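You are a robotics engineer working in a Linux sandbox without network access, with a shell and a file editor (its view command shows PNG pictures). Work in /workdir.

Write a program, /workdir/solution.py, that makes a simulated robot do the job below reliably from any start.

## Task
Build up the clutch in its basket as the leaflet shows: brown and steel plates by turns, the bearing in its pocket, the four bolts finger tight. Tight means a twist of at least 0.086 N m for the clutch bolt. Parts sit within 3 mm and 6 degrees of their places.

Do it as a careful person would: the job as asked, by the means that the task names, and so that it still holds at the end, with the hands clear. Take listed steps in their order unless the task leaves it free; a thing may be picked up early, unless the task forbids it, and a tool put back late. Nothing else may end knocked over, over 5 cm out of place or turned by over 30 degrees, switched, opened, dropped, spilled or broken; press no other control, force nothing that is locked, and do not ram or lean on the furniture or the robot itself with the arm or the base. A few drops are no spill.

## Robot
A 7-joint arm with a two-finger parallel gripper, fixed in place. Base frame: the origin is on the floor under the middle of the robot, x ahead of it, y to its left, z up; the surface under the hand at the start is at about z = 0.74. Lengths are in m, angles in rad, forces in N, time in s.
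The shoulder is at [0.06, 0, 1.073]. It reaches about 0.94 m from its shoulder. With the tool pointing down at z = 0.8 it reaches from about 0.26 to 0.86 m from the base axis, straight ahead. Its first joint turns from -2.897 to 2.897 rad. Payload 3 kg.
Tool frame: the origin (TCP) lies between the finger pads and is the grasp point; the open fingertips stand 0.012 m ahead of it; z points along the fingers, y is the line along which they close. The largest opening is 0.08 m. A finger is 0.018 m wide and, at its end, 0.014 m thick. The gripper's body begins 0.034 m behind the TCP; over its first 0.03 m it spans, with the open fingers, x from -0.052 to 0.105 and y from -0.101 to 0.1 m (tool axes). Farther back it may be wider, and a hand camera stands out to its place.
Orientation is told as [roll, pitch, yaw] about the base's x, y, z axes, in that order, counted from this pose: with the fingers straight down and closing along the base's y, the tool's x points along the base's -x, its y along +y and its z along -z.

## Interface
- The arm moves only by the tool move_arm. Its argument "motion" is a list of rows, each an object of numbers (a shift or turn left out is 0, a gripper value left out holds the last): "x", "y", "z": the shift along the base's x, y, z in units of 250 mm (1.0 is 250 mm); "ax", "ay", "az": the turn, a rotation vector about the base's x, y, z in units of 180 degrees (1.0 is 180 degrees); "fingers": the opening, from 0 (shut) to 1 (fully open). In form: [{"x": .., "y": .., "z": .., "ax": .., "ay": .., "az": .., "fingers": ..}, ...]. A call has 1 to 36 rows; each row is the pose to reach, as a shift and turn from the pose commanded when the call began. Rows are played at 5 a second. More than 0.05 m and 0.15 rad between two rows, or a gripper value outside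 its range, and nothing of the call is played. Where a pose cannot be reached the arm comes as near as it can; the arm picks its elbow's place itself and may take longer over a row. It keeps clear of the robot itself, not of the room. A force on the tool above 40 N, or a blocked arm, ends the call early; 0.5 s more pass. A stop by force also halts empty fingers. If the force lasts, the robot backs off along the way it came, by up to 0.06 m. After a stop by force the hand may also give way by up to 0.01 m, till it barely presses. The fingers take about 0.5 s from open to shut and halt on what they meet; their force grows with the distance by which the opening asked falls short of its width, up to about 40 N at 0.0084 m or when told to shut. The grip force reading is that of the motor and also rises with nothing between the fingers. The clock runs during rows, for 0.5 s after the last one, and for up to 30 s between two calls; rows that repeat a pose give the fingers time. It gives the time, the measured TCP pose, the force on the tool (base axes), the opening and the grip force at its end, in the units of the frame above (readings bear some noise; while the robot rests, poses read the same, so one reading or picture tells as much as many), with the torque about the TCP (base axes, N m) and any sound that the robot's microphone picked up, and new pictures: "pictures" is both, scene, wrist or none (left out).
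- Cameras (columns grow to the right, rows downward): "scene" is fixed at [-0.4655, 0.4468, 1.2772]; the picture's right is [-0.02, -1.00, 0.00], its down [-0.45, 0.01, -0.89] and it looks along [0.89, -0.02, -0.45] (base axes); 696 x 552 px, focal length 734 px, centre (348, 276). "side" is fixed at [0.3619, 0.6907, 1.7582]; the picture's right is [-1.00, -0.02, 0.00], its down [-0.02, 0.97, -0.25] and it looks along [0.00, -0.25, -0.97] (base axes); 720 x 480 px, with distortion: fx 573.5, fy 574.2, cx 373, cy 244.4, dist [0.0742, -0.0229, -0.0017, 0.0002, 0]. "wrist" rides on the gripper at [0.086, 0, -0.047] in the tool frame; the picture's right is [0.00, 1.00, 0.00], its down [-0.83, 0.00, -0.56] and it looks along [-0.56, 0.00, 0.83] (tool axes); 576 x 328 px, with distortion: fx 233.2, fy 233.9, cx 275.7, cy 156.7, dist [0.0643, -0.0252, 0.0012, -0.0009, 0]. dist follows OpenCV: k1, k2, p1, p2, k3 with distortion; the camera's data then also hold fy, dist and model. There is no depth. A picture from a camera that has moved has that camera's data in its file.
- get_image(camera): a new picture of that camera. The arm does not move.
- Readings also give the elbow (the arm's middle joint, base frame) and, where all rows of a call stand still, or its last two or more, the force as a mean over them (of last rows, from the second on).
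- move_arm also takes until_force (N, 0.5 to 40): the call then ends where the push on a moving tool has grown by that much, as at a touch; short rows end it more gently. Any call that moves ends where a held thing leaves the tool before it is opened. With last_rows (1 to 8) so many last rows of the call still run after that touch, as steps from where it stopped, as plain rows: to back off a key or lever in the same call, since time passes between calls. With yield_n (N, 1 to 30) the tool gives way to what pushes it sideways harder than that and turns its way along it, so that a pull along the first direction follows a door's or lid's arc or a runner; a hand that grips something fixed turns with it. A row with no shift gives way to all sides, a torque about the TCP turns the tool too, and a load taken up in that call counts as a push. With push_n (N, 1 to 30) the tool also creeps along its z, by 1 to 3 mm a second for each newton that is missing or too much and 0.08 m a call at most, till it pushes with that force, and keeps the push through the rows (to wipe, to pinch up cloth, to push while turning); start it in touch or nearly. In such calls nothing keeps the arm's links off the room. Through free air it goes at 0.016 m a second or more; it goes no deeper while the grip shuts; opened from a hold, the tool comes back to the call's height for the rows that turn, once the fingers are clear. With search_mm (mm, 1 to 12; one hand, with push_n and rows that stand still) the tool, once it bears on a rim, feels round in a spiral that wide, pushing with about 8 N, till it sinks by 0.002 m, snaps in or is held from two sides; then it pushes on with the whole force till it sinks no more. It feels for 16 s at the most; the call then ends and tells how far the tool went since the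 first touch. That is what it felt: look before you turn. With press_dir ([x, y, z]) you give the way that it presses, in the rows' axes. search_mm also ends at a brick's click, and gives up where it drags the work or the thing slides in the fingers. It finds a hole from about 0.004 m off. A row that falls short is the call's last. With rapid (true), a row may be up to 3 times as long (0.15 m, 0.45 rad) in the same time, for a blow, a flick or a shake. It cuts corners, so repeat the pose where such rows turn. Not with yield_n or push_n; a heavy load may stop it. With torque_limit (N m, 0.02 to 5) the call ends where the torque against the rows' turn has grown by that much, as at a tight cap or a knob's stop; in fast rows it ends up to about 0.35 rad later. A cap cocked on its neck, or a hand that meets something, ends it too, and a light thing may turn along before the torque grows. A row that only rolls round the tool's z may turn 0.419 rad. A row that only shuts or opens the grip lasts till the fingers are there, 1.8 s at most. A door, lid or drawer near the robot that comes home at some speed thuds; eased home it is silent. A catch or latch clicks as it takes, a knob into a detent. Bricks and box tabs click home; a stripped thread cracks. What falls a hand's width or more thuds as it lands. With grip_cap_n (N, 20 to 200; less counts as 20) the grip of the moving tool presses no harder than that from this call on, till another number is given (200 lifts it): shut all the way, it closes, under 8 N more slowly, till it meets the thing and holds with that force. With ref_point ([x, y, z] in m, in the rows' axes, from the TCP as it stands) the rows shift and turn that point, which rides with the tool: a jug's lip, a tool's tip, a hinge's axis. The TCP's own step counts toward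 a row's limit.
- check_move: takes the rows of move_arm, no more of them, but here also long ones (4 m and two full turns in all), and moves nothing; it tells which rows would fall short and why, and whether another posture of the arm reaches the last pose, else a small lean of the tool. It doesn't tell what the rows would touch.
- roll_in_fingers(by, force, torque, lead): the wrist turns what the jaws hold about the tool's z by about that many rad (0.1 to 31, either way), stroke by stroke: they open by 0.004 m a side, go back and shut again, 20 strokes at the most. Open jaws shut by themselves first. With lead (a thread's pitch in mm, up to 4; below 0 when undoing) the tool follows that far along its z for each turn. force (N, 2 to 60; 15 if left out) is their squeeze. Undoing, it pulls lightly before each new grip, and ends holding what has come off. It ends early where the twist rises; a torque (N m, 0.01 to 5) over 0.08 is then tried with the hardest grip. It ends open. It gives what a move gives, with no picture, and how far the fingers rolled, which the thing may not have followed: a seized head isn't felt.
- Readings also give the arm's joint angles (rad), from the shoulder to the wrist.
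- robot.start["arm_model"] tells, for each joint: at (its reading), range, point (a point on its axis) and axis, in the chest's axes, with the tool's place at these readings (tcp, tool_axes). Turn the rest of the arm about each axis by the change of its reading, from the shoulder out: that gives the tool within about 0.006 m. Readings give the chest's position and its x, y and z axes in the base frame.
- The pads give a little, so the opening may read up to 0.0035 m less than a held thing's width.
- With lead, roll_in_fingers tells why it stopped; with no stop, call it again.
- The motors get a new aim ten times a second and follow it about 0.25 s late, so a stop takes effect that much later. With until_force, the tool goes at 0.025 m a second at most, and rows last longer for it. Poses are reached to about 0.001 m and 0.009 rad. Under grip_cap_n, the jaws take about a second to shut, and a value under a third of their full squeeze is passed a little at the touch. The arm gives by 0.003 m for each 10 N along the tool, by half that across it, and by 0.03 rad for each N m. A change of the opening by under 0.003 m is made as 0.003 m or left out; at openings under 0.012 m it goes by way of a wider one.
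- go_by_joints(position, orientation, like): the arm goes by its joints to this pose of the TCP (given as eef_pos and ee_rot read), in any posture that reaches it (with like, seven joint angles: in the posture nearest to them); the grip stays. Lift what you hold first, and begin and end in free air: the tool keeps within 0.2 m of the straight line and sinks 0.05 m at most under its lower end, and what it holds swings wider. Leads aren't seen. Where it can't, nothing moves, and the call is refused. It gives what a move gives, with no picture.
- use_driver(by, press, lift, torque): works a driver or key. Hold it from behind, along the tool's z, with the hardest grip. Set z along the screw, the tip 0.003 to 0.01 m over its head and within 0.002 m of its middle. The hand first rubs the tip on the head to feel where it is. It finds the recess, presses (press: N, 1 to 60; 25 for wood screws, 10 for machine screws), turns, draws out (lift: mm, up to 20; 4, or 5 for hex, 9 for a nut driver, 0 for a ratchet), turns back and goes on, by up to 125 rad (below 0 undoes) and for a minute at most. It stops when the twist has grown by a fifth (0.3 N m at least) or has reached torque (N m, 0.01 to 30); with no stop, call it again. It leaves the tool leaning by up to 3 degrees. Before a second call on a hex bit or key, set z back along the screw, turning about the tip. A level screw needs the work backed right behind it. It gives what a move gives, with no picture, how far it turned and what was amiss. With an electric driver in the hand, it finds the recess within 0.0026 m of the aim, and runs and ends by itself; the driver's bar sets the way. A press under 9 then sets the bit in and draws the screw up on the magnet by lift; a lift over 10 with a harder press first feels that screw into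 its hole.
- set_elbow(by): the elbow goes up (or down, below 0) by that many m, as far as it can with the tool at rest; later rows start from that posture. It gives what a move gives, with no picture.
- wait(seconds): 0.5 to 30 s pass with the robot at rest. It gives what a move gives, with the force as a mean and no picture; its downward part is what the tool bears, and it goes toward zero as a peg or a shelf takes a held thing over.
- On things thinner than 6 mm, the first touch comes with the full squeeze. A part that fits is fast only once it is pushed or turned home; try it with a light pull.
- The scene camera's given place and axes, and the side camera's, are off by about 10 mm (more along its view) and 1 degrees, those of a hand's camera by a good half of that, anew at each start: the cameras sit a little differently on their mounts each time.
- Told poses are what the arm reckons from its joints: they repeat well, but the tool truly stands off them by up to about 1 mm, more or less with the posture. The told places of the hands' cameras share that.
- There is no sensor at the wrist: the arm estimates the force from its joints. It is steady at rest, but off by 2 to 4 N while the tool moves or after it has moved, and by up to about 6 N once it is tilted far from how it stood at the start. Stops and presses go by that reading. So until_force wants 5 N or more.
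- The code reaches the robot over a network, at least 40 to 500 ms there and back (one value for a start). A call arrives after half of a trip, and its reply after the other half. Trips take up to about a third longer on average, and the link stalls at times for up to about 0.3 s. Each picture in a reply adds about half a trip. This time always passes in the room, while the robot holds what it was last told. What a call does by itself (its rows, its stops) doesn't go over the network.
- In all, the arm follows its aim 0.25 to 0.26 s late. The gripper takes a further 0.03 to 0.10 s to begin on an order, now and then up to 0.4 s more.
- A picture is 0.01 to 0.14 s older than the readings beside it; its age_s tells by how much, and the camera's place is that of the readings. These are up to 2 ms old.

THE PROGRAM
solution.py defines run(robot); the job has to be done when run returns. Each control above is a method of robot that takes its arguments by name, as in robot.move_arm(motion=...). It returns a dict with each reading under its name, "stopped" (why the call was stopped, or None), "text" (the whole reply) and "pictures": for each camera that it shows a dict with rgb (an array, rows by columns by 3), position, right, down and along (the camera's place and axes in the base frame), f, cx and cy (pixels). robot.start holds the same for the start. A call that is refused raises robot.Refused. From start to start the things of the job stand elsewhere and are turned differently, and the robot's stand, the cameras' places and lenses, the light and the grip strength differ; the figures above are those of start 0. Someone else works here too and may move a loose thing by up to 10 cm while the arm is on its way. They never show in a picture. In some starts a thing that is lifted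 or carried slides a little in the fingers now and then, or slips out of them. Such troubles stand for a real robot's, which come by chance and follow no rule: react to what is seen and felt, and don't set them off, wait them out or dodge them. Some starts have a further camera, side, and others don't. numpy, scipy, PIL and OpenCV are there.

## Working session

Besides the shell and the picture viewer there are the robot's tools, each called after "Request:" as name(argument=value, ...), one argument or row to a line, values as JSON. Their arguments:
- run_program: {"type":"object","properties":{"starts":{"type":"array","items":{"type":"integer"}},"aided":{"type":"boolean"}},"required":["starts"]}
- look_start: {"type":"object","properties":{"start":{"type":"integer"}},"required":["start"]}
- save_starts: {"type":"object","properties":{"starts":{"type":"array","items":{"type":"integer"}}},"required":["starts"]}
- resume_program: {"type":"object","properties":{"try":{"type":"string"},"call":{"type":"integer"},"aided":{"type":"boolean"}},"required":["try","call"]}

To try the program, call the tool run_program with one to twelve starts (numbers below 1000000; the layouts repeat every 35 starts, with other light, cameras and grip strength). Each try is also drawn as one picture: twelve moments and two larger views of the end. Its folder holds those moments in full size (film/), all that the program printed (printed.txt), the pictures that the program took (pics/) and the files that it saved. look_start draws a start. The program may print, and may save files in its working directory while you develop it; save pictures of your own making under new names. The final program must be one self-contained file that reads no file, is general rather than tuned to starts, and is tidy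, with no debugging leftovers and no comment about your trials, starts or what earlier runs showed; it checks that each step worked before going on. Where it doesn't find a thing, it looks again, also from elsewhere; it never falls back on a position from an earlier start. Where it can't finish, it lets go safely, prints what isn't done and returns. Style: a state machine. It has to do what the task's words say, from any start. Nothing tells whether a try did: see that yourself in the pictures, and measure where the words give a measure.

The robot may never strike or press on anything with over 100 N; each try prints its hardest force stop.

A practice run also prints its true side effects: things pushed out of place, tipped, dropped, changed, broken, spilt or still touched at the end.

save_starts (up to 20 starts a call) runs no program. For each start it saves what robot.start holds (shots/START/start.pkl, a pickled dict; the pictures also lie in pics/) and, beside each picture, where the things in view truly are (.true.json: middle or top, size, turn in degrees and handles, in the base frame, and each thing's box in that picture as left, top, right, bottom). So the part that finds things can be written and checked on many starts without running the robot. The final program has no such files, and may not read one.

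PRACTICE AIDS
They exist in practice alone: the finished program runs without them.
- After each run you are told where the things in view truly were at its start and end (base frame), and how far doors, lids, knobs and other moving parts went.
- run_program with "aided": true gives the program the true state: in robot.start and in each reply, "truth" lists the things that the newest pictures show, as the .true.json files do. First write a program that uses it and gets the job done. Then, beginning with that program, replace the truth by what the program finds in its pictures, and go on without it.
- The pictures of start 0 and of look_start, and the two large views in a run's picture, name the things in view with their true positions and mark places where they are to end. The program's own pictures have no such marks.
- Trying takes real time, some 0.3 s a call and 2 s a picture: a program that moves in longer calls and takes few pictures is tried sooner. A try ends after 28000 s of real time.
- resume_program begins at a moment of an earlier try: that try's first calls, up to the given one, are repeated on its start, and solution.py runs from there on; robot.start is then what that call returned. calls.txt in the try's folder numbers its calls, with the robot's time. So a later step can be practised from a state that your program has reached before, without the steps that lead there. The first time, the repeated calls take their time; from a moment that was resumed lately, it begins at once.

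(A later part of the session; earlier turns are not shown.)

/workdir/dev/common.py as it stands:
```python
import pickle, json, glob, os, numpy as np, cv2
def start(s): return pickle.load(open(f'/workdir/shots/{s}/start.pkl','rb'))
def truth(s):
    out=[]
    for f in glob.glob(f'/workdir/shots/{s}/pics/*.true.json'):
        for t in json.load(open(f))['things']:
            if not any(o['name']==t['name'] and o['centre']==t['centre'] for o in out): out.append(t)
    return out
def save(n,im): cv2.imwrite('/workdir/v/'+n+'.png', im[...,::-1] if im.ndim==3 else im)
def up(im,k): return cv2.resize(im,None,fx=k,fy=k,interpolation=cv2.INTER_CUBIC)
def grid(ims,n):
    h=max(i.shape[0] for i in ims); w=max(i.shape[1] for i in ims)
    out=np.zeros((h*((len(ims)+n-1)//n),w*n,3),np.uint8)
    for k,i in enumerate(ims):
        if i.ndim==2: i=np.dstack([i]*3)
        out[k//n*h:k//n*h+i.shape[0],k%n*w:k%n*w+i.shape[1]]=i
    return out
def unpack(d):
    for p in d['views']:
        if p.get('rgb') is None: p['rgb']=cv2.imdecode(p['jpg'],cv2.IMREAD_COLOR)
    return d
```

```bash
cd /workdir/dev; cat src/h_find.py src/i_grasp.py
```

```text
# ----------------------------------------------------------- finding parts

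RAIL_TOP, RAIL_INNER, RAIL_OUTER, RACK_FLOOR = 10 * MM, 23 * MM, 29 * MM, 3.5 * MM


def spot(bench, views, kind, around=None):
    """The places at which the views show the colour of a kind, the likeliest first."""
    centre, half = (bench.basket.p, BENCH_HALF) if around is None else (around, kind.radius + 0.04)
    scores = []
    for height in (7 * MM, 21 * MM) if kind is BOLT else (10 * MM,):
        plan = Plan(Pose([*centre[:2], bench.height + height], bench.basket.R), half, half, 1.5 * MM)
        radii = length(plan.grid(kind.radius + 0.012, kind.radius + 0.012))
        beyond = np.maximum(kind.inner - radii, radii - kind.radius)
        face, border = beyond <= 0, (beyond > 2 * MM) & (beyond < 10 * MM)
        total, weight = 0, 1e-3
        for view in views:
            colours, seen = view.colours_at(plan.points)
            seen &= apart(plan.points, bench.basket.p) > 0.058
            likeness, ground = kind.colour(colours), np.maximum(colours.green(), colours.wood())
            trust = plan.means(1, seen, face) ** 4 * unit(view.camera.p - plan.points)[..., 2] ** 6
            total += trust * (plan.means(likeness, seen, face) - plan.means(likeness, seen, border)) \
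                * plan.means(0.3 + 0.7 * ground, seen, border)
            weight += trust
        scores.append(total / weight * bench.holds(plan.points))
    score = np.max(scores, axis=0)
    peaks = score == ndimage.maximum_filter(score, int(1.2 * kind.radius / plan.cell) + 5)
    peaks &= (score > 0.12) & (apart(plan.points, bench.basket.p) > 0.063)
    return list(plan.points[peaks][np.argsort(-score[peaks])])


def on_its_side(place, towards, rise=0.0):
    """A slender part whose top points `towards` a heading and whose foot rises by an angle."""
    return Pose(place, turn(Z * towards) @ turn(Y * (np.pi / 2 + rise)))


def postures(kind, ground):
    """The poses in which a part may rest around a point of the bench, and their doubt."""
    headings = np.arange(12) * 30 * DEG
    if kind is BOLT:
        lying = [on_its_side(ground + Z * 7.4 * MM - level(h) * 4.5 * MM, h, 11 * DEG)
                 for h in headings]
        return [(lying, spread(3, 0.1, 0.3, 15)),
                ([Pose(ground + Z * BOLT_RACK_TOP)], spread(3, 0.5, 1, 1)),
                ([pose.shifted(Z * 4 * MM) for pose in lying], spread(3, 3, 10, 15))]
    if kind is SPRING:
        lying = [on_its_side(ground + Z * kind.radius, h) for h in headings[:6]]
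        return [(lying, spread(3, 0.5, 1, 15)),
                ([Pose(ground + Z * kind.foot)], spread(3, 0.3, 0.3, 1))]
    yaws = np.arange(0, 2 * np.pi / kind.symmetry, 15 * DEG) if kind.symmetry else [0]
    flat = [flat_pose(ground + Z * (kind.foot + height), yaw)
            for yaw in yaws for height in (0, RAIL_TOP)]
    tilt = np.arctan(RAIL_TOP / (1.4 * kind.radius))
    tilted = [Pose(ground + Z * (kind.foot + 0.7 * RAIL_TOP), turn(level(h) * tilt) @ turn(Z * yaw))
              for yaw in yaws for h in headings[::2]]
    return [(flat, spread(3, 0.7, 0.4, 8)), (tilted, spread(3, 3, 5, 8))]


def measure(bench, views, kind, place):
    """The fit of the part that the views show near a place; None if there is none."""
    places = [p for p in spot(bench, views, kind, place) if apart(p, place) < 0.02]
    if not places:
        return None
    options, best = dict(covers=bench.covers, colour=kind.body_colour), None
    for guesses, doubt in postures(kind, np.r_[places[0][:2], bench.height]):
        rough = best_fit(views, kind.shape, guesses, doubt, (7, 4, 2.5), **options)
        fit = fit_shape(views, kind.shape, rough.pose, doubt, (3, 2, 1.5), **options)
        if best is None or fit.quality > best.quality + 0.04:
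            best = fit
    print(f"   measure {kind.name} q {best.quality:.2f} at {bench.basket.inverse()(best.pose.p) * 1e3} tilt {best.pose.tilt / DEG:.1f}")  #DEV
    on_the_bench = bench.holds(best.pose.p + bench.basket.R[:, 0] * kind.radius / 2)
    return best if best.quality > kind.quality and on_the_bench else None


def sight(bench, kind, count):
    """The poses of up to `count` parts that the overview shows, the easiest first."""
    fits = []
    for place in spot(bench, bench.overview, kind)[:7]:
        showing = [view for view in bench.overview if view.shows(view.project(place[None]))[0]]
        showing.sort(key=lambda view: length(view.camera.p - place))
        fit = measure(bench, showing[:2], kind, place) if showing else None
        if fit is not None and all(apart(fit.pose.p, other.pose.p) > kind.radius for other in fits):
            fits.append(fit)
    best = sorted(fits, key=lambda fit: -fit.quality)[:count]
    return sorted((fit.pose for fit in best), 
                  key=lambda pose: apart(pose.p, SHOULDER) + 0.15 * (pose.tilt > 3 * DEG))


def measure_hold(view, kind, hold):
    """The fit of a held part in tool axes; it may have slid or turned between the pads."""
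    doubt = np.array([1.5 * MM, 0.7 * MM, 1.5 * MM, 1 * DEG, 2.5 * DEG, 1.5 * DEG])
    slid = [hold.nudged(np.array([x * MM, 0, z * MM, 0, pitch * DEG, 0]))
            for x, z, pitch in itertools.product((-5, 0, 5), (-2, 2, 6), (-10, 0, 10))]
    same, other = (best_fit([view], kind.shape, guesses, doubt, colour=kind.body_colour)
                   for guesses in ([hold], slid))
    print(f"   hold same {same.quality:.2f} n {same.count} other {other.quality:.2f} n {other.count} {other.pose.step_from(hold) * 1e3}")  #DEV
    return other if same.quality < 0.95 * kind.quality and other.quality > same.quality + 0.15 else same


def height_over_seat(bench, views, seat):
    """How far above its seat the views show a part; None if they do not show it there."""
    kind, seated = seat.kind, bench.basket @ flat_pose(seat.place)
    guesses = [seated.shifted(Z * z * MM) for z in np.arange(-5, 16)]
    fit = best_fit(views, kind.shape, guesses, spread(0.5, 0.5, 0.3, 0.5), (2, 1.5),
                   bench.covers[3:] if kind.ring else (), Colours.red if kind is SPRING else None)
    print(f"   seated q {fit.quality:.2f} n {fit.count} off {fit.pose.step_from(seated) * 1e3}")  #DEV
    if kind.ring and face_likeness(bench, views, kind, seated) < 0.0:
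        return None
    return fit.pose.p[2] - seated.p[2] if fit.quality > 0.75 * kind.quality else None


def face_likeness(bench, views, kind, pose):
    """How far the face of a plate in the basket has the colour of its kind."""
    face, likeness = pose(arc(39.5 * MM, count=48)[:, 0]), []
    for view in views:
        colours, seen = view.colours_at(face)
        for solid in bench.covers[3:]:
            seen &= ~solid.hides(face, view.camera.p)
        likeness += list((colours.wood() if kind is BROWN else 1 - colours.wood())[seen])
    print(f"   face {np.mean(likeness or [0]):.2f} n {len(likeness)}")  #DEV
    return np.mean(likeness or [0])


def find_rack(bench, views, part):
    """The rails and the floor of the rack under a plate, as solids; none if it lies on none."""
    plan = Plan(flat_pose([*part.p[:2], bench.height + RAIL_TOP]), 0.12, 0.12, 1.5 * MM)
    points, evidence = part.inverse()(plan.points), 0
    for view in views:
        ray = part.inverse()(view.camera.p) - points
        behind_plate = np.abs(length(points - ray * points[..., 2:] / ray[..., 2:]) - 0.0395) < 0.0075
        colours, seen = view.colours_at(plan.points)
        bare = np.maximum(colours.green(), colours.black()) * (1 - colours.wood())
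        evidence += (colours.wood() - colours.brown() - 2 * bare) * (seen & ~behind_plate) / len(views)
    patch, best = plan.grid(0.06, 0.06), (0.1, None)
    for yaw in np.arange(0, 180, 3) * DEG:
        along, across, _ = np.moveaxis(np.abs(patch @ turn(Z * yaw)), -1, 0)
        inside = ramp(along, 0.046, 0.044) * ramp(across - RAIL_OUTER, MM, -MM)
        score = plan.means(evidence, np.ones_like(evidence), inside)
        score *= (length(plan.local) < 0.075) & (np.abs(plan.local @ level(yaw + np.pi / 2)) < 0.06)
        if score.max() > best[0]:
            best = score.max(), flat_pose(plan.points.reshape(-1, 3)[score.argmax()] - Z * RAIL_TOP, yaw)
    if best[1] is None:
        return []
    print(f"   rack {best[0]:.2f} at {bench.basket.inverse()(best[1].p) * 1e3} yaw {wrap(best[1].yaw - bench.basket.yaw, np.pi) / DEG:.0f}")  #DEV
    spans = [(-RAIL_OUTER, -RAIL_INNER, RAIL_TOP), (RAIL_INNER, RAIL_OUTER, RAIL_TOP),
             (-RAIL_OUTER, RAIL_OUTER, RACK_FLOOR)]
    return [block((-1, a, -1), (1, b, top)).placed(best[1]) for a, b, top in spans]


# ---------------------------------------------------------------- planning

LEANS = np.array([0, 10, -10, 20, -20, 30, 38, 45, 52]) * DEG
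DETOUR = 3.0       # the cost of putting a part down and taking it anew


@dataclass
class Grasp:
    hold: Pose         # the part's pose in tool axes
    room: float        # the opening on the way in
    width: float       # the opening at which the fingers meet the part
    cost: float
    final: bool        # whether it is exact enough to set the part in


def pinch(point, yaw, lean, depth):
    """The hand whose pads meet at a point, with their lowest corner `depth` under it."""
    slant, side, R = max(abs(lean), 1e-3), 1 if lean >= 0 else -1, hand_turn(yaw, lean)
    near = -depth * np.tan(slant)
    far = min(depth / np.tan(slant), FINGER_WIDTH / np.cos(slant) + near)
    corner = point - depth * Z + side * level(yaw) * (near + far) / 2
    return Pose(corner - R @ [-side * FINGER_WIDTH / 2, 0, FINGERTIP], R)


def upright_grasps(kind):
    """Grasps from above, on a part that stands or lies flat."""
    turns = 8 if kind is LIFTER else 16 if kind.ring else 24
    for k, lean, rise in itertools.product(range(turns), LEANS, (0, 1.5, 3)):
        yaw, aligned = 2 * np.pi * k / turns, k * kind.symmetry % turns == 0
        room, width, final = kind.room, kind.width, True
        if kind.ring:
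            final = aligned and lean == 0
            width = width if final else 42 * MM
        elif kind is LIFTER:       # between its arms, or else over their ends
            room, width, final = (room, width, abs(lean) < 15 * DEG) if aligned else (0.078, 0.068, True)
        for short in (0,) if lean < 35 * DEG else (0, 5, 10, 15) if kind.ring else (0, 3):
            point = Z * (kind.tips + (rise + 4) * MM) + level(yaw) * short * MM
            cost = 2 * abs(lean) + 0.3 * rise ** 2 + 0.3 * short + 0.5 * (not aligned)
            yield Grasp(pinch(point, yaw, lean, 4 * MM).inverse(), room, width, cost, final)


def lying_grasps(kind, part, ground):
    """Grasps on a slender part that lies on its side: to stand it up, or only to move it."""
    towards, points = heading(part.axis), part(kind.shape.points)
    thick = part(Z * (5 * MM if kind is BOLT else 0))
    for rise in (0, 2.5):
        depth = thick[2] - ground - (1.5 + rise) * MM
        for lean in (-12 * DEG, -20 * DEG):
            tool = pinch(part(Z * 7.5 * MM), towards + np.pi, lean, depth)
            yield Grasp(tool.inverse() @ part, kind.room, kind.width, abs(lean) + 0.4 * rise, True)
        for k, lean, shift in itertools.product(range(24), LEANS[:7], (0, 4, -4, 7, -7)):
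            yaw = towards + k * 15 * DEG
            closing = level(yaw + np.pi / 2)
            extent = (points - thick) @ closing
            point = thick + closing * (extent.max() + extent.min()) / 2 + level(yaw) * shift * MM
            cost = abs(lean) + 0.4 * rise + 0.025 * shift ** 2 + abs(np.sin(k * 30 * DEG)) \
                + 0.5 * abs(np.sin(k * 15 * DEG))
            yield Grasp(pinch(point, yaw, lean, depth).inverse() @ part, np.ptp(extent) + 6 * MM,
                        np.ptp(extent), cost, False)


def obstruction(bench, tool, opening, views, rack=None):
    """The cost of what may be in the way of the hand; infinite where something surely is."""
    body, fingers = tool(HAND_BODY), tool(finger_points(opening))
    if min(body[:, 2].min() - 0.01, fingers[:, 2].min() - 0.6 * MM) < bench.height \
            or min(bench.distance(body).min() - 3 * MM, bench.distance(fingers).min()) < 1.2 * MM:
        return np.inf
    body, fingers = (points[points[:, 2] < bench.height + CLUTTER] for points in (body, fingers))
    doubt = np.sum(1 - bench.emptiness(body[None])) * 3 if len(body) else 0
    if len(fingers):
        unseen = 1 - bench.emptiness(fingers[None], views)[0]
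        if rack is not None:
            gap = np.min([np.ones(len(fingers))] + [s.distance(fingers) for s in rack], axis=0)
            unseen *= np.clip(1 - gap / (1.5 * MM), 0, 3)
        doubt += np.sum(unseen)
    return 8 * doubt / (doubt + 4) + doubt / 20


def twist_cost(tool):
    """Prefers the middle of the last joint's range, and a level hand that comes from the right."""
    twist, lean = twist_of(tool), angle_between(tool.axis, -Z)
    if lean < 65 * DEG:
        return 0.1 * abs(twist - 45 * DEG) + 0.5 * (not within_reach(tool, 8 * MM))
    return abs(twist + 80 * DEG) if twist < -45 * DEG or lean < 82 * DEG else np.inf


def plan_release(bench, seats, hold, opening, margin):
    """The cheapest way to set a held part in: cost, seat, and its pose when it is let go."""
    choices, points = [], np.vstack([HAND_BODY, finger_points(opening)])
    for rank, seat in enumerate(seats):
        turns = seat.kind.symmetry or 24
        for k in range(turns):
            part = bench.basket @ flat_pose(seat.place, 2 * np.pi * k / turns)
            tool = part @ hold.inverse()
            threaded = seat.kind is BOLT and seat is not BORE
            if within_reach(tool) and not (threaded and angle_between(tool.axis, -Z) > 5 * DEG):
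                choices.append((twist_cost(tool) + 0.5 * rank, seat, part, tool))
    best = np.inf, None, None
    for cost, seat, part, tool in sorted(choices, key=lambda choice: choice[0]):
        if cost >= best[0]:
            break
        solids = [solid.placed(bench.basket) for solid in seat.obstacles]
        for lift in np.arange(0, seat.guided - seat.place[2] - margin, MM):
            placed = tool(points) + Z * lift
            gap = min(bench.distance(placed, solids).min(), placed[:, 2].min() - bench.height - 0.022)
            if gap > margin:
                beside = min(solid.distance(placed).min() for solid in solids[-len(POSTS):])
                total = cost + 0.03 * lift / MM + 0.2 * max(3 - beside / MM, 0)
                if total < best[0]:
                    best = total, seat, part.shifted(Z * lift)
                break
    return best


def plan_grasp(bench, views, kind, part, seats, avoid):
    """The cheapest grasp on a part that is unlike those to avoid; None if there is none."""
    if part.tilt < 45 * DEG:
        grasps = list(upright_grasps(kind))
    else:
        grasps = list(lying_grasps(kind, part, bench.height))
    choices = []
    for grasp in grasps:
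        tool = part @ grasp.hold.inverse()
        if within_reach(tool):
            tried = sum(length(tool.step_from(other) / spread(10, 10, 15, 15)) < 1 for other in avoid)
            cost = grasp.cost + twist_cost(tool) + 1.5 * tried + DETOUR * (not grasp.final)
            choices.append((cost, grasp, tool))
    rack = find_rack(bench, views, part) if kind.ring else None
    least, best = np.inf, None
    for cost, grasp, tool in sorted(choices, key=lambda choice: choice[0]):
        if cost >= least:
            break
        openings = (grasp.room, grasp.width) if kind.ring else (grasp.room,)
        if kind is not PRESSURE:
            cost += max(obstruction(bench, tool, opening, views, rack) for opening in openings)
        elif obstruction(bench, tool, grasp.room, views) == np.inf:
            continue
        if grasp.final and cost < least:
            fitting = plan_release(bench, seats, grasp.hold, max(openings), MM)[0]
            grasp.final = fitting < np.inf
            cost += fitting if grasp.final else DETOUR
        if cost < least:
            least, best = cost, grasp
    if best is not None:  #DEV
        tool = part @ best.hold.inverse()  #DEV
        print(f"   grasp cost {least:.2f} own {best.cost:.2f} final {best.final} twist {twist_of(tool) / DEG:.0f} lean {angle_between(tool.axis, -Z) / DEG:.0f} r {apart(tool.p, SHOULDER) * 1e3:.0f} yaw {wrap(heading(-tool.R[:, 0]) - bench.basket.yaw) / DEG:.0f} room {best.room * 1e3:.0f} obstruction {obstruction(bench, tool, best.room, views, rack):.2f} tips {(tool(finger_points(best.room))[:, 2].min() - bench.height) * 1e3:.1f}")  #DEV
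    return best


def free_places(bench, radius):
    """Points of the bench with nothing around them, in easy reach; the best first."""
    plan = Plan(bench.basket, 0.2, 0.2, 3 * MM)
    layers = [bench.emptiness(plan.points + Z * height * MM) for height in (2, 7, 12, 20)]
    bare = ndimage.median_filter(np.min(layers, axis=0), 3) > 0.5
    room = ndimage.distance_transform_edt(np.pad(bare, 1))[1:-1, 1:-1] * plan.cell - radius
    score = np.minimum(room, 0.03) - np.maximum(apart(plan.points, SHOULDER) - 0.68, 0) \
        + 0.2 * np.minimum(length(plan.local), 0.14)
    peaks = (score == ndimage.maximum_filter(score, 9)) & (room > 0)
    return plan.points[peaks][np.argsort(-score[peaks])][:8]


def plan_put_down(bench, kind, part, grasp, rests):
    """A pose in which to put a part down so that it is easy to take; None if there is none.

    It should be near, and not across the basket.  Where plates lay, there is room for a plate.
    """
    lying = part.tilt > 45 * DEG
    if lying:
        places = [Pose([*p[:2], part.p[2]], part.R) for p in free_places(bench, 0.02)]
    else:
        places = [flat_pose([*p[:2], bench.height + kind.foot], part.yaw)
                  for p in free_places(bench, kind.radius + 0.008)]
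    choices = [(0.4 * rank + kind.ring, place) for rank, place in enumerate(places)]
    if kind.ring:
        choices += [(5 * rest.tilt, Pose(rest(Z * kind.foot), swing(part.axis, rest.axis) @ part.R))
                    for rest in rests]
    least, best = np.inf, None
    for demerit, place in choices:
        for angle in np.arange(24 if lying else 8) * (15 if lying else 45) * DEG:
            pose = Pose(place.p, turn(Z * angle) @ place.R) if lying else place.spun(angle)
            tool = pose @ grasp.hold.inverse()
            again = pinch(pose.p, heading(pose.axis) + np.pi, -12 * DEG, 5 * MM) if lying else tool
            way = np.linspace(part.p, pose.p, 20)
            cost = demerit + twist_cost(tool) + 3 * twist_cost(again) * lying + 0.5 * abs(wrap(angle)) * kind.ring \
                + 5 * apart(part.p, pose.p) + 2 * (apart(way, bench.basket.p).min() < 0.06 + kind.radius / 2)
            if cost < least and all(within_reach(hand) and bench.distance(hand(HAND_BODY)).min() > 0.01
                                    for hand in (tool, again)):
                least, best = cost, pose
    return best
```

```bash
cd /workdir/dev; cat src/j_job.py; cat log.py
```

```text
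# ----------------------------------------------------------------- the job

BENCH_HEIGHT = 0.74
HOVER = 92 * MM            # a part waits with its foot this high over the basket
SCREWING_TIPS = 86 * MM    # fingertips that turn a bolt just clear the bearing
BOLT_FREE = 19 * MM        # an opening that turns freely around a bolt's head
PITCH, THREAD = 1 * MM, 6 * MM
STROKE = np.pi
PRISED = 1 * MM            # by this much a head that stands fast opens the jaws, past its flats
MAX_SETBACKS = 9           # for one part


class Job:
    """The state machine.  Each state is a method that returns the next state, or None."""

    def __init__(self, robot):
        self.arm = Arm(robot)
        self.bench = self.pilot = None
        self.todo, self.loose = list(SEATS), []    # seats to fill, bolts to tighten
        self.sightings = {}                        # of parts on the bench, by kind
        self.rests = []                            # where plates lay within easy reach
        self.part = self.views = self.grasp = self.seat = self.release = None
        self.proud = 0.0                           # how far a bolt has yet to go in
        self.setbacks, self.avoid = 0, []

    def run(self):
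        state = self.find_basket
        while state is not None:
            print(f"{state.__name__} t {self.arm.reply['t']:.0f}")  #DEV
            try:
                state = state()
            except (Setback, self.arm.robot.Refused) as setback:
                print(f"Setback: {setback}")
                self.setbacks += 1
                state = self.recover if self.setbacks <= MAX_SETBACKS else self.give_up

    @property
    def kind(self):
        return self.todo[0].kind if self.todo else BOLT

    @property
    def seats(self):
        """Where the next part may go."""
        if self.kind is SPRING:
            return sorted((s for s in self.todo if s.kind is SPRING), key=lambda s: -s.place[1])
        return [self.todo[0], BORE] if self.kind is BOLT else self.todo[:1]

    @property
    def holding(self):
        return len(self.pilot.load) > 0 and abs(self.arm.opening - self.kind.shut) > 2 * MM

    @property
    def held(self):
        return self.arm.pose @ self.grasp.hold

    def height_of(self, pose):
        return pose.p[2] - self.bench.height

    # ---- finding

    def find_basket(self):
        for guess in spot_basket(self.arm, BENCH_HEIGHT):
            basket = measure_basket(self.arm, guess)
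            if basket is not None:
                self.bench = Bench(basket)
                self.pilot = Pilot(self.arm, self.bench)
                return self.survey
        return self.give_up

    def survey(self):
        self.pilot.survey(closely=self.setbacks > 1)
        self.sightings = {}
        return self.choose

    def choose(self):
        """Takes the nearest part of the kind that is next."""
        self.pilot.straighten()
        if not self.todo:
            return self.tighten
        if self.kind not in self.sightings:
            count = sum(seat.kind is self.kind for seat in self.todo)
            self.sightings[self.kind] = sight(self.bench, self.kind, count)
        if not self.sightings[self.kind]:
            raise Setback(f"no {self.kind.name} is in sight")
        self.part, self.seat = self.sightings[self.kind].pop(0), None
        return self.examine

    def examine(self):
        """Measures the part from close by and plans how to take it."""
        kind = self.kind
        self.views = [self.pilot.look(self.part.p, 0.15, steep=True)]
        self.views.append(self.pilot.look(self.part.p, others=self.views))
        fit = measure(self.bench, self.views, kind, self.part.p)
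        if fit is None:
            raise Setback(f"the {kind.name} is not where it was")
        self.part = fit.pose
        self.grasp = plan_grasp(self.bench, self.views, kind, self.part, self.seats, self.avoid)
        if self.grasp is not None:
            return self.pick
        if self.sightings[kind]:
            return self.choose
        raise Setback(f"the {kind.name} cannot be reached")

    # ---- handling

    def pick(self):
        arm, kind, grasp = self.arm, self.kind, self.grasp
        tool = self.part @ grasp.hold.inverse()
        self.avoid.append(tool)
        lift = self.bench.height + CLUTTER + 5 * MM - tool(finger_points(grasp.room))[:, 2].min()
        lift = max(np.round(lift, 3), 0.012)
        self.pilot.approach(tool, lift, grasp.room)
        fit = fit_shape([self.pilot.snap()], kind.shape, self.part, spread(0.7, 0.3, 0.3, 0.7),
                        (4, 2.5, 1.5), self.bench.covers, kind.body_colour)
        print(f"   hover q {fit.quality:.2f} n {fit.count} moved {fit.pose.step_from(self.part) * 1e3}")  #DEV
        if fit.quality < 0.25 * kind.quality:
            raise Setback(f"the {kind.name} is not under the hand")
        if fit.quality > 0.6 * kind.quality:
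            self.part = fit.pose
        arm.settle_at((self.part @ grasp.hold.inverse()).shifted(Z * lift))
        if self.pilot.lower(lift) > 4.5 * MM:
            raise Setback(f"the fingers do not get at the {kind.name}")
        self.close_on(self.part)
        if not grasp.final:
            return self.put_down
        if kind.ring:
            self.rests.append(self.part.shifted(-self.part.axis * kind.foot))
        return self.carry

    def close_on(self, part):
        """Grips a part, which the fingers centre between them, and lifts it."""
        arm, kind, grasp = self.arm, self.kind, self.grasp
        hold = arm.pose.inverse() @ part
        arm.set_fingers(kind.shut)
        if abs(arm.opening - kind.shut) < 2 * MM:
            raise Setback(f"the fingers missed the {kind.name}")
        if grasp.final and abs(arm.opening - grasp.width) > 4 * MM:
            raise Setback(f"the fingers did not get a proper hold of the {kind.name}")
        self.note_hold(Pose([hold.p[0], grasp.hold.p[1], hold.p[2]], hold.R))
        self.pilot.rise(0.025)
        self.require_hold()

    def note_hold(self, hold):
        self.grasp.hold = hold
        self.pilot.load = hold(np.r_[self.kind.shape.points[::5], [-Z * self.kind.foot]])

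    def require_hold(self):
        if not self.holding:
            raise Setback(f"the {self.kind.name} has slipped out of the fingers")

    def let_go(self):
        arm, kind = self.arm, self.kind
        if arm.asked == kind.shut:
            arm.set_fingers(kind.room - 2 * MM if kind.ring else max(arm.opening + 7 * MM, 0.02))
        self.pilot.load = NO_POINTS
        self.pilot.withdraw()

    def put_down(self):
        """Moves the part to where it can be taken anew, in the way that it has to go in."""
        place = plan_put_down(self.bench, self.kind, self.part, self.grasp, self.rests)
        if place is None:
            raise Setback(f"there is no place to put the {self.kind.name} down")
        self.seat = None
        self.pilot.approach(place @ self.grasp.hold.inverse(), 0.03)
        self.require_hold()
        self.rests = [rest for rest in self.rests if apart(rest.p, place.p) > 2 * self.kind.radius]
        self.pilot.lower(0.028 if self.kind.ring else 0.03)
        self.let_go()
        self.part = place
        return self.examine

    def setting_in(self):
        """The hand that lets the part go in its seat, and how far above that it waits first."""
        drop = np.round(HOVER + self.kind.foot - self.height_of(self.release), 3)
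        return self.release @ self.grasp.hold.inverse(), drop

    def carry(self, seats=None):
        opening = self.arm.opening + (0 if self.kind.ring else 7 * MM)
        for margin in (MM, 0):
            _, self.seat, self.release = plan_release(self.bench, seats or self.seats,
                                                      self.grasp.hold, opening, margin)
            if self.seat is not None:
                break
        if self.seat is None:
            raise Setback(f"the {self.kind.name} cannot be set in as it is held")
        print(f"   release at {self.bench.basket.inverse()(self.release.p) * 1e3}, twist {twist_of(self.release @ self.grasp.hold.inverse()) / DEG:.0f} lean {angle_between((self.release @ self.grasp.hold.inverse()).axis, -Z) / DEG:.0f} w {self.arm.opening * 1e3:.1f}")  #DEV
        self.pilot.approach(*self.setting_in())
        return self.check_hold

    def carry_to_bore(self):
        return self.carry([BORE])

    def check_hold(self):
        """Measures how the part sits in the fingers, in case it has slid."""
        self.require_hold()
        kind, before = self.kind, self.grasp.hold
        if kind is BOLT:          # too dark against the fingers: its way in has to tell
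            return self.set_in
        fit = measure_hold(self.arm.view(in_hand=True), kind, before)
        slide = length(fit.pose(-Z * kind.foot) - before(-Z * kind.foot))
        print(f"   in hand q {fit.quality:.2f} n {fit.count} moved {fit.pose.step_from(before) * 1e3} slide {slide * 1e3:.1f}")  #DEV
        if fit.quality < 0.6 * kind.quality:
            raise Setback(f"the {kind.name} sits askew in the fingers")
        if kind.radius > 20 * MM or slide > 1.3 * MM:
            self.note_hold(fit.pose)
            if slide > 3 * MM or angle_between(before.axis, fit.pose.axis) > 5 * DEG:
                self.setbacks += 1
                print(f"The {kind.name} has slid in the fingers.")
                return self.carry if self.setbacks <= MAX_SETBACKS else self.give_up
        return self.set_in

    def set_in(self):
        """Lowers the part till the basket guides it, feeling for the way if it catches."""
        arm = self.arm
        hand, drop = self.setting_in()
        arm.settle_at(hand.shifted(Z * drop))
        print(f"   off by {arm.pose.step_from(hand.shifted(Z * drop)) * 1e3}")  #DEV
        self.pilot.lower(drop)
        print(f"   part at {self.bench.basket.inverse()(self.held.p) * 1e3}")  #DEV
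        if self.holding and self.height_of(self.held) > self.seat.guided:
            arm.feel_for_hole()
            print(f"   searched, part at {self.bench.basket.inverse()(self.held.p) * 1e3}")  #DEV
        if self.holding and self.height_of(self.held) > self.seat.guided:
            raise Setback(f"the {self.kind.name} does not go in")
        self.let_go()
        if self.seat is BORE:
            return self.centre_bolt
        self.proud = THREAD
        return self.run_down if self.kind is BOLT else self.verify

    def verify(self):
        """Looks whether the part sits in its place, from another side if it does not seem so."""
        kind, seated, views = self.kind, self.bench.basket @ flat_pose(self.seat.place), []
        for _ in range(3):
            views.append(self.pilot.look(seated.p, 0.13, others=views))
            self.proud = height_over_seat(self.bench, views, self.seat)
            if self.proud is not None and abs(self.proud) < (1.6 if kind.ring else 2.5) * MM:
                if kind is BOLT:
                    self.loose.append(self.seat)
                self.todo.remove(self.seat)
                self.setbacks, self.avoid = 0, []
                return self.choose
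        if kind is BOLT and self.proud is not None and self.setbacks < MAX_SETBACKS:
            self.setbacks += 2
            return self.run_down
        self.seat = None
        raise Setback(f"the {kind.name} does not sit in its place")

    # ---- bolts

    def reach_bolt(self, place, tips, twist, opening):
        """Brings the open fingers down around a bolt's head, with their tips to a height."""
        point = self.bench.basket([*place[:2], tips + FINGERTIP])
        hand = Pose(point, hand_turn(bearing_of(point) + twist))
        self.pilot.approach(hand, 0.014, opening)
        self.arm.settle_at(hand.shifted(Z * 0.014))
        if self.pilot.lower(0.014) > 2.5 * MM:
            raise Setback("the fingers do not get around the bolt")
        self.arm.settle_at(hand)

    def centre_bolt(self):
        """Centres the bolt that stands in the bearing by two crossed grips, and lifts it."""
        arm = self.arm
        self.reach_bolt(BORE.place, BEARING_TOP + BOLT.tips, -45 * DEG, BOLT.room)
        arm.set_fingers(0)
        centre = [*arm.pose.p[:2], self.bench.height + BEARING_TOP]
        arm.roll(-90 * DEG, BOLT.room)
        self.part = flat_pose(centre, arm.pose.yaw)
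        self.grasp = Grasp(Pose(), BOLT.room, BOLT.width, 0, True)
        self.close_on(self.part)
        return self.carry

    def run_down(self):
        """Screws the bolt in, stroke by stroke, to just short of its seat."""
        arm = self.arm
        self.reach_bolt(self.seat.place, SCREWING_TIPS, np.mean(TWIST_RANGE) + STROKE / 2, BOLT_FREE)
        for _ in range(round(self.proud / PITCH * 2 * np.pi / STROKE) - 1):
            stopped = arm.roll(STROKE, 0)
            print(f"   stroke w {arm.opening * 1e3:.1f} F {arm.force} off {self.bench.basket.inverse()(arm.pose.p) * 1e3} q {arm.reply['joint angles']}")  #DEV
            if stopped or arm.opening < BOLT.width / 2 or arm.roll(-STROKE, BOLT_FREE):
                break
        self.let_go()
        return self.verify

    def tighten(self):
        """Turns the next bolt on till it stands fast and its head prises the hardest grip open."""
        if not self.loose:
            return self.finish
        arm, step = self.arm, 10 * DEG
        tips = SCREWING_TIPS - 0.5 * MM * min(self.setbacks, 2)
        self.reach_bolt(self.loose[0].place, tips, np.mean(TWIST_RANGE) + STROKE / 2, BOLT_FREE)
        for _ in range(4):
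            arm.set_fingers(0)
            least = arm.opening
            for _ in range(round(STROKE / step)):
                if arm.move(arm.aim.spun(step)) or arm.opening < BOLT.width / 2:
                    raise Setback("the fingers lost the bolt's head")
                print(f"   tighten w {arm.opening * 1e3:.1f} torque {arm.reply['ft_torque'][2]}")  #DEV
                least = min(least, arm.opening)
                if arm.opening > least + PRISED:
                    self.let_go()
                    self.loose.pop(0)
                    self.setbacks = 0
                    return self.tighten
            arm.roll(-STROKE, BOLT_FREE)
        raise Setback("the bolt does not get tight")

    # ---- ends

    def recover(self):
        """Frees the hand after a setback, and goes on from what it then finds."""
        if self.pilot is None:
            return self.find_basket
        self.arm.call("wait", seconds=1)
        if self.holding:
            self.pilot.withdraw()
            upright_bolt = self.kind is BOLT and self.part.tilt < 45 * DEG
            return self.carry_to_bore if upright_bolt and self.seat is not BORE else self.put_down
        self.let_go()
        self.pilot.straighten()
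        if not self.todo:
            return self.tighten
        return self.survey if self.seat in (None, BORE) else self.verify

    def finish(self):
        with contextlib.suppress(Setback):
            self.pilot.rise(0.1)
        print("The clutch is built up and its bolts are tight.")

    def give_up(self):
        if self.pilot is not None:
            with contextlib.suppress(Setback, self.arm.robot.Refused):
                if self.holding:
                    self.pilot.lower(self.height_of(self.held))
                self.let_go()
        missing = [f"{seat.kind.name} not fitted" for seat in self.todo]
        print("Not done:", "; ".join(missing + ["bolt not tightened"] * len(self.loose)))


def run(robot):
    Job(robot).run()
import pickle, time, traceback
LOG = []; T0 = time.time()
_out = open('log.txt', 'w')
say = print
def print(*a):
    say(*a, file=_out); _out.flush()
    if str(a[0]).startswith(('Setback', 'Not done', 'The ')): say(str(a[0]).split('; the comm')[0][:150], '(t %.0f)' % JOB.arm.reply['t'])
_view, _play = Arm.view, Arm.play
def _logged_view(self, in_hand=False):
    r = self.robot.get_image(camera="wrist")
    picture = r["pictures"]["wrist"]
    jpg = cv2.imencode('.jpg', picture['rgb'], [cv2.IMWRITE_JPEG_QUALITY, 95, cv2.IMWRITE_JPEG_SAMPLING_FACTOR, cv2.IMWRITE_JPEG_SAMPLING_FACTOR_444])[1]
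    LOG.append(dict(picture, rgb=None, jpg=jpg, p=self.pose.p, R=self.pose.R, w=self.opening, truth=r.get('truth'), q=self.reply['joint angles'], t=self.reply['t'], mount=(self.mount.p, self.mount.R),
                    hold=in_hand and (JOB.kind.name, JOB.grasp.hold.p, JOB.grasp.hold.R)))
    print('   [view %d]' % (len(LOG) - 1))
    return View(picture, Pose() if in_hand else self.pose, self.opening, self.mount)
def _logged_play(self, poses, opening=None, **options):
    stop = _play(self, poses, opening, **options)
    r = self.reply
    print('   [t %.1f real %.0f n%d p %s err %s F %s w %.1f g %.0f %s %s]' % (r['t'], time.time() - T0, len(poses), np.round(self.pose.p * 1e3, 1), np.round(self.pose.step_from(poses[-1]) * 1e3, 1), r['ft_force'] + r['ft_torque'][2:], self.opening * 1e3, r['grasp_force'], stop or '', {k: v for k, v in r.items() if k not in KEYS and k != 'mean force'} or ''))
    return stop
KEYS = {'stopped', 'text', 't', 'eef_pos', 'ee_rot', 'ft_force', 'ft_torque', 'gripper_width', 'grasp_force', 'joint angles', 'elbow', 'chest position', 'chest axes', 'pictures', 'truth', "joints allow a turn about the tool's z of", 'arm_model', 'stops so far'}
Arm.view, Arm.play = _logged_view, _logged_play
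MIDDLE = {'brown plate': -1.5, 'steel plate': -1, 'pressure plate': 4, 'spring': 0, 'lifter plate': -3, 'bearing': -5, 'bolt': -0.9}
def _truth_of(job):
    truth = LOG[-1]['truth']
    if not truth: return
    truth = truth if isinstance(truth, list) else sum((list(v) for v in truth.values()), [])
    mid = job.held(Z * MIDDLE[job.kind.name] * MM)
    near = min(truth, key=lambda x: length(np.array(x['centre']) - mid) + (job.kind.name.split()[0].replace('brown', 'friction') not in x['name']))
    d = np.array(near['centre']) - mid
    if length(d) < 0.02: print('   truly', job.kind.name, 'off', job.arm.pose.R.T @ d * 1e3, 'tilt', near.get('tilt', 0), 'thought %.0f' % (job.held.tilt / DEG))
_check_hold = Job.check_hold
def check_hold(self):
    self.arm.view(in_hand=True); _truth_of(self)
    return _check_hold(self)
Job.check_hold = check_hold
np.set_printoptions(suppress=True, linewidth=200, precision=2)
def dump(extra=None):
    pickle.dump(dict(views=LOG, extra=extra), open('log.pkl', 'wb'))
def run(robot):
    global JOB
    JOB = job = Job(robot)
    t0 = time.time()
    try:
        job.run()
    except Exception:
        print(traceback.format_exc()); say(traceback.format_exc()[-600:])
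    finally:
        print('real time %.0f' % (time.time() - t0))
        dump(job.bench and (job.bench.basket.p, job.bench.basket.yaw, job.arm.mount.p, job.arm.mount.R))
```

```bash
cd /workdir/dev; cat ctx.sh lg.sh sheet.py t3.py t7.py; ls ../runs | tail -15; ./ctx.sh 028_start70 'Setback' 14 3 1; echo ......; ./ctx.sh 028_start70 'Setback' 14 3 2; echo ......;  ./ctx.sh 028_start70 'Setback' 14 3 3
```

```text
#!/bin/bash
# ctx.sh RUN PATTERN BEFORE AFTER [NTH] : log around a match
L=/workdir/runs/$1/log.txt
n=$(grep -n "$2" $L | sed -n "${5:-1}p" | cut -d: -f1)
sed -n "$((n-$3)),$((n+$4))p" $L | grep -v '\[view' | sed "s/  */ /g; s/real [0-9]* //; s/{'stops so far[^}]*}//; s/; the commanded pose.*//; s/ (the readings are.*//" | cut -c1-170
#!/bin/bash
# lg.sh RUN : condensed log
r=$(ls -d /workdir/runs/$1* | awk '{print length, $0}' | sort -n | head -1 | cut -d' ' -f2)
grep -v -E '^   \[(t|view) ' $r/log.txt | grep -v -E '^(choose|examine|carry|check_hold|set_in|verify) t' | sed 's/  */ /g'
from common import *
import sys
run=sorted(glob.glob('/workdir/runs/*'))[-1] if sys.argv[1]=='-' else glob.glob('/workdir/runs/'+sys.argv[1])[0]
L=unpack(pickle.load(open(run+'/log.pkl','rb')))['views']
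idx=[]
for a in sys.argv[2].split(','):
    idx+=list(range(*map(int,a.split(':')))) if ':' in a else [int(a)]
k=float(sys.argv[3]) if len(sys.argv)>3 else 1
box=list(map(int,sys.argv[4].split(','))) if len(sys.argv)>4 else [0,0,576,328]
ims=[]
for i in idx:
    if i>=len(L): break
    im=L[i]['rgb'][box[1]:box[3],box[0]:box[2]]; im=np.clip(up(im,k)*min(1.6,100/np.median(L[i]['rgb'][...,1])),0,255).astype(np.uint8)
    cv2.putText(im,str(i),(3,18),0,.6,(255,255,0),2); ims.append(im)
save('a',grid(ims,min(len(ims),max(1,1750//ims[0].shape[1]))))
from S import *
def load(run):
    d=pickle.load(open(sorted(glob.glob('/workdir/runs/'+run+'*'),key=len)[0]+'/log.pkl','rb'))
    L=unpack(d)['views']; return [mkview(p,Pose(*p['mount'])) for p in L], flat_pose(d['extra'][0],d['extra'][1])
if __name__=='__main__':
    V,basket=load('012'); sh=bolt_shape(); ims=[]
    hold = Pose([0, 0, 0.012 - 0.0045 + 0.0105], hand_turn(0))
    for i,g in [(0,basket@flat_pose([0,-.002,.085])),(1,basket@flat_pose([0,-.002,.085])),(2,basket@flat_pose([0,-.002,.085])),(3,V[3].tool@hold),(4,V[4].tool@hold),(5,V[5].tool@hold),(6,basket@flat_pose(POSTS[0]+Z*.084)),(7,basket@flat_pose(POSTS[0]+Z*.083))]:
        f=fit_shape([V[i]],sh,g,spread(1.5,1.5,2,.1))
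        print(i,f.pose.step_from(g)*1e3,f.quality,f.count)
        V[i].rgb=255*(V[i].rgb/255)**.6
        ims.append(draw(V[i],[(sh,g),(sh,f.pose)],6,420))
    save('a',grid(ims,4))
from t3 import *
RUNS={12:'018_start12',15:'018_start15',1:'019_start1',3:'019_start3',4:'019_start4',9:'019_start9',18:'019_start18',24:'019_start24',27:'019_start27',33:'019_start33'}
def bench_of(s):
    V,b=load(RUNS[s]); bench=Bench(b); bench.overview=V[-6:]; bench.find_ends(); return bench
if __name__=='__main__':
  ims=[]
  for s in RUNS:
    bench=bench_of(s)
    plan=Plan(bench.basket.shifted(Z*.011),.27,.3,1.5*MM)
    acc=0;W=0
    for v in bench.overview:
        px=v.project(plan.points); seen=v.shows(px)
        w=seen*(unit(v.camera.p-plan.points)[...,2].clip(0)**24)+1e-20
        acc=acc+v.sample(v.smooth,px)*w[...,None]*(95/np.exp(v.reference[1]));W=W+w
    im=np.clip(acc/W[...,None],0,255).astype(np.uint8)[::-1,::-1].copy()
    cv2.putText(im,str(s),(3,18),0,.6,(255,255,0),2); ims.append(im)
  save('a',grid(ims,4))
027_start59
027_start62
027_start68
028_start70
028_start72
028_start73
028_start75
028_start76
028_start77
028_start78
028_start80
028_start81
028_start83
028_start84
028_start85
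choose t 278
examine t 278
 [t 283.0 n16 p [630.2 422.7 826.1] err [ 0. -0.1 0.5 -3.1 -2.5 -1.9] F [-1.7, 1.5, -0.2, -0.11] w 80.1 g 0 ]
 [t 286.2 n9 p [669.4 415.2 827.4] err [-0.2 0.1 -0.1 4.5 2.2 0.7] F [0.3, -1.6, -0.1, 0.28] w 80.1 g 0 ]
 measure steel plate q 0.92 at [ 126.73 -226.2 9.33] tilt 8.9
 rack 0.55 at [ 98.09 -227.14 0. ] yaw -0
 grasp cost 9.51 own 0.67 final True twist 10 lean 9 r 737 yaw -1 room 26 obstruction 8.50 tips 3.8
pick t 286
 [t 293.9 n21 p [671. 412.8 785.4] err [ 0.2 -0.5 0.1 0.5 -0.3 -0.6] F [-1.4, -1.5, 1.7, 0.15] w 26.5 g 0 ]
 hover q 0.87 n 150 moved [-0.32 -0.22 -0.23 -0.32 3.99 -0.25]
 [t 297.1 n12 p [670.8 412.6 763.6] err [-0.2 -0.2 6.2 0. 0. 0. ] F [0.1, -0.2, 2.9, 0.0] w 26.5 g 0 stopped in row 11: the force on the tool changed by as much as was as
Setback: the fingers do not get at the steel plate
recover t 297
 [t 300.5 n5 p [670.8 412.9 795.3] err [-0.1 0.1 -0.3 0. 0. 0. ] F [1.3, -0.7, 3.0, -0.13] w 26.5 g 0 ]
survey t 300
......
examine t 326
 [t 335.1 n23 p [688.8 376.3 825.9] err [-0.5 -0.3 0.5 -4.1 -2.8 -4.4] F [2.2, -0.6, 1.9, 0.43] w 80.1 g 0 ]
 [t 338.3 n9 p [667.3 410.1 827.5] err [ 0.5 0.2 0.2 0.5 6.4 -0.4] F [-0.5, -2.0, 0.4, 0.14] w 80.1 g 0 ]
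 measure steel plate q 0.82 at [ 126.63 -225.78 8.95] tilt 8.8
 rack 0.35 at [ 97.99 -226.72 0. ] yaw -0
 grasp cost 11.30 own 0.67 final True twist 10 lean 9 r 737 yaw -1 room 26 obstruction 8.79 tips 3.4
pick t 338
 [t 345.5 n18 p [670.4 413.1 785.8] err [ 0. -0.4 -0.2 0.1 -3.7 3.9] F [1.4, 0.1, 2.1, 0.1] w 26.0 g 0 ]
 hover q 0.85 n 149 moved [ 0.14 -0.48 0.07 -1.06 6.51 -3.37]
 [t 347.4 n4 p [670.5 413.1 785.8] err [ 0.1 0. 0. 1.5 -0.3 0.7] F [0.7, -0.2, 3.3, 0.06] w 26.0 g 0 ]
 [t 350.3 n12 p [670.5 413. 763.2] err [ 0.1 -0.1 6.4 5.8 0.9 3. ] F [-2.5, -1.1, 2.9, 0.16] w 26.0 g 0 stopped in row 11: the force on the tool changed by as much as was
Setback: the fingers do not get at the steel plate
recover t 350
 [t 353.8 n5 p [670.5 413.1 794.9] err [-0.1 0.1 -0.3 0. 0. 0. ] F [1.5, -1.2, 1.1, 0.12] w 26.0 g 0 ]
survey t 354
......
 [t 411.1 n9 p [669.5 414.8 826.5] err [ 0. -0.5 -0.4 -3.3 -1.4 0.4] F [0.5, -2.0, 2.1, 0.14] w 79.6 g 0 ]
 measure steel plate q 0.92 at [ 126.58 -226.48 9.3 ] tilt 8.9
 rack 0.55 at [ 97.94 -227.42 0. ] yaw -0
 grasp cost 11.43 own 1.37 final False twist 54 lean 15 r 737 yaw 42 room 26 obstruction 4.77 tips 2.9
pick t 411
 [t 417.5 n16 p [671.9 413.5 788.9] err [ 0.7 0.7 0.2 3.1 0.6 -0.1] F [-0.9, -0.5, 3.0, 0.26] w 26.5 g 0 ]
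 hover q 0.77 n 184 moved [-0.12 0.13 0.03 -2.13 -0.43 -0.88]
 [t 419.4 n4 p [670.3 411.9 788.8] err [-0.6 -0.6 -0.1 -0.3 0.5 -0. ] F [1.0, -1.2, 1.5, 0.28] w 26.5 g 0 ]
 [t 420.9 n4 p [671.2 413. 788.8] err [-0.7 -0.5 -0.1 -0.3 0.5 -0. ] F [0.8, -2.1, 2.9, 0.28] w 26.5 g 0 ]
 [t 424.1 n12 p [670.8 414.4 761.5] err [-1.1 0.9 1.6 -0.4 -2.4 2.3] F [1.7, 1.7, 4.9, 0.46] w 26.3 g 0 ]
 [t 425.8 n2 p [670.9 415.6 763.6] err [-1. 2.1 3.7 1.5 -4.5 7.9] F [-0.3, 1.5, 4.8, 0.34] w 50.2 g 0 ]
Setback: the fingers missed the steel plate
recover t 426
 [t 428.9 n2 p [670.9 414.3 761.9] err [ 0. -1.3 -1.7 0.1 1.9 -1.5] F [2.5, 1.3, 4.6, 0.42] w 24.4 g 0 ]
 [t 430.6 n5 p [671.4 412.9 800.5] err [ 0.5 -2.7 -3.1 -4.9 2.2 -8.5] F [2.0, 0.0, 1.6, 0.14] w 24.2 g 0 ]
```

View /workdir/start0/pics/000_scene.png

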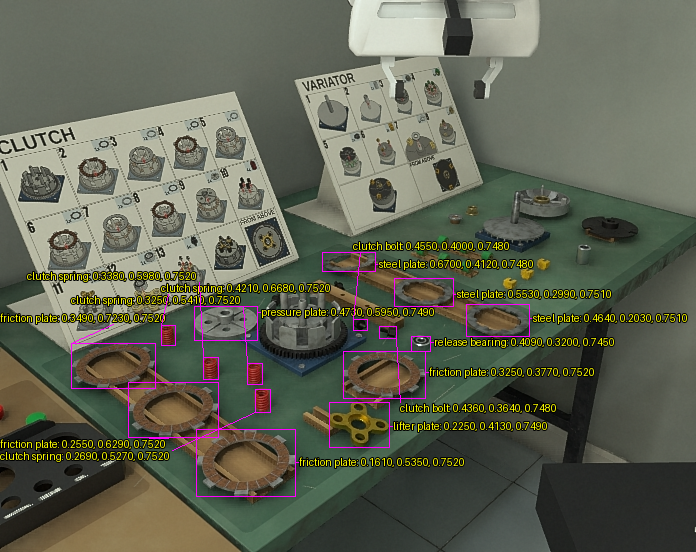

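```bash
cd /workdir/dev; ./ctx.sh 028_start70 'Setback' 0 75 3 | grep -v '^ \[t' ; grep -n -B12 'Setback' ../runs/028_start70/log.txt | grep view
```

```text
Setback: the fingers missed the steel plate
recover t 426
survey t 431
choose t 476
 measure steel plate q 0.85 at [ 132. -226.67 9.43] tilt 9.2
 measure steel plate q 0.46 at [117.37 43.82 5.41] tilt 0.1
 measure steel plate q 0.14 at [ 166.79 -160.62 11.28] tilt 17.7
examine t 476
 measure steel plate q 0.87 at [ 132.08 -226.89 9.25] tilt 8.9
 rack 0.35 at [ 57.83 -226.57 0. ] yaw -0
 grasp cost 10.54 own 1.37 final False twist -32 lean 15 r 743 yaw -42 room 26 obstruction 2.95 tips 2.9
pick t 486
 hover q 0.79 n 184 moved [-0.41 -0.52 -0.41 -2.71 5.21 -0.01]
put_down t 505
examine t 516
 measure steel plate q 0.86 at [ -35.62 -222.57 12.29] tilt 0.3
 rack 0.55 at [ 37.55 -226.06 0. ] yaw -0
 grasp cost 0.41 own 0.00 final True twist 105 lean 0 r 577 yaw 91 room 26 obstruction 0.00 tips 6.7
pick t 523
 hover q 0.87 n 145 moved [ 0.08 -0.21 -0.36 -3.8 -0.1 -1.23]
carry t 544
 release at [ 0. 0. 50.6], twist 82 lean 0 w 36.4
check_hold t 550
 truly steel plate off [ 0.04 -0.74 0.13] tilt 0 thought 1
231-   [view 43]
233-   [view 44]
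239-   [view 45]
264-   [view 52]
266-   [view 53]
272-   [view 54]
313-   [view 68]
319-   [view 69]
```

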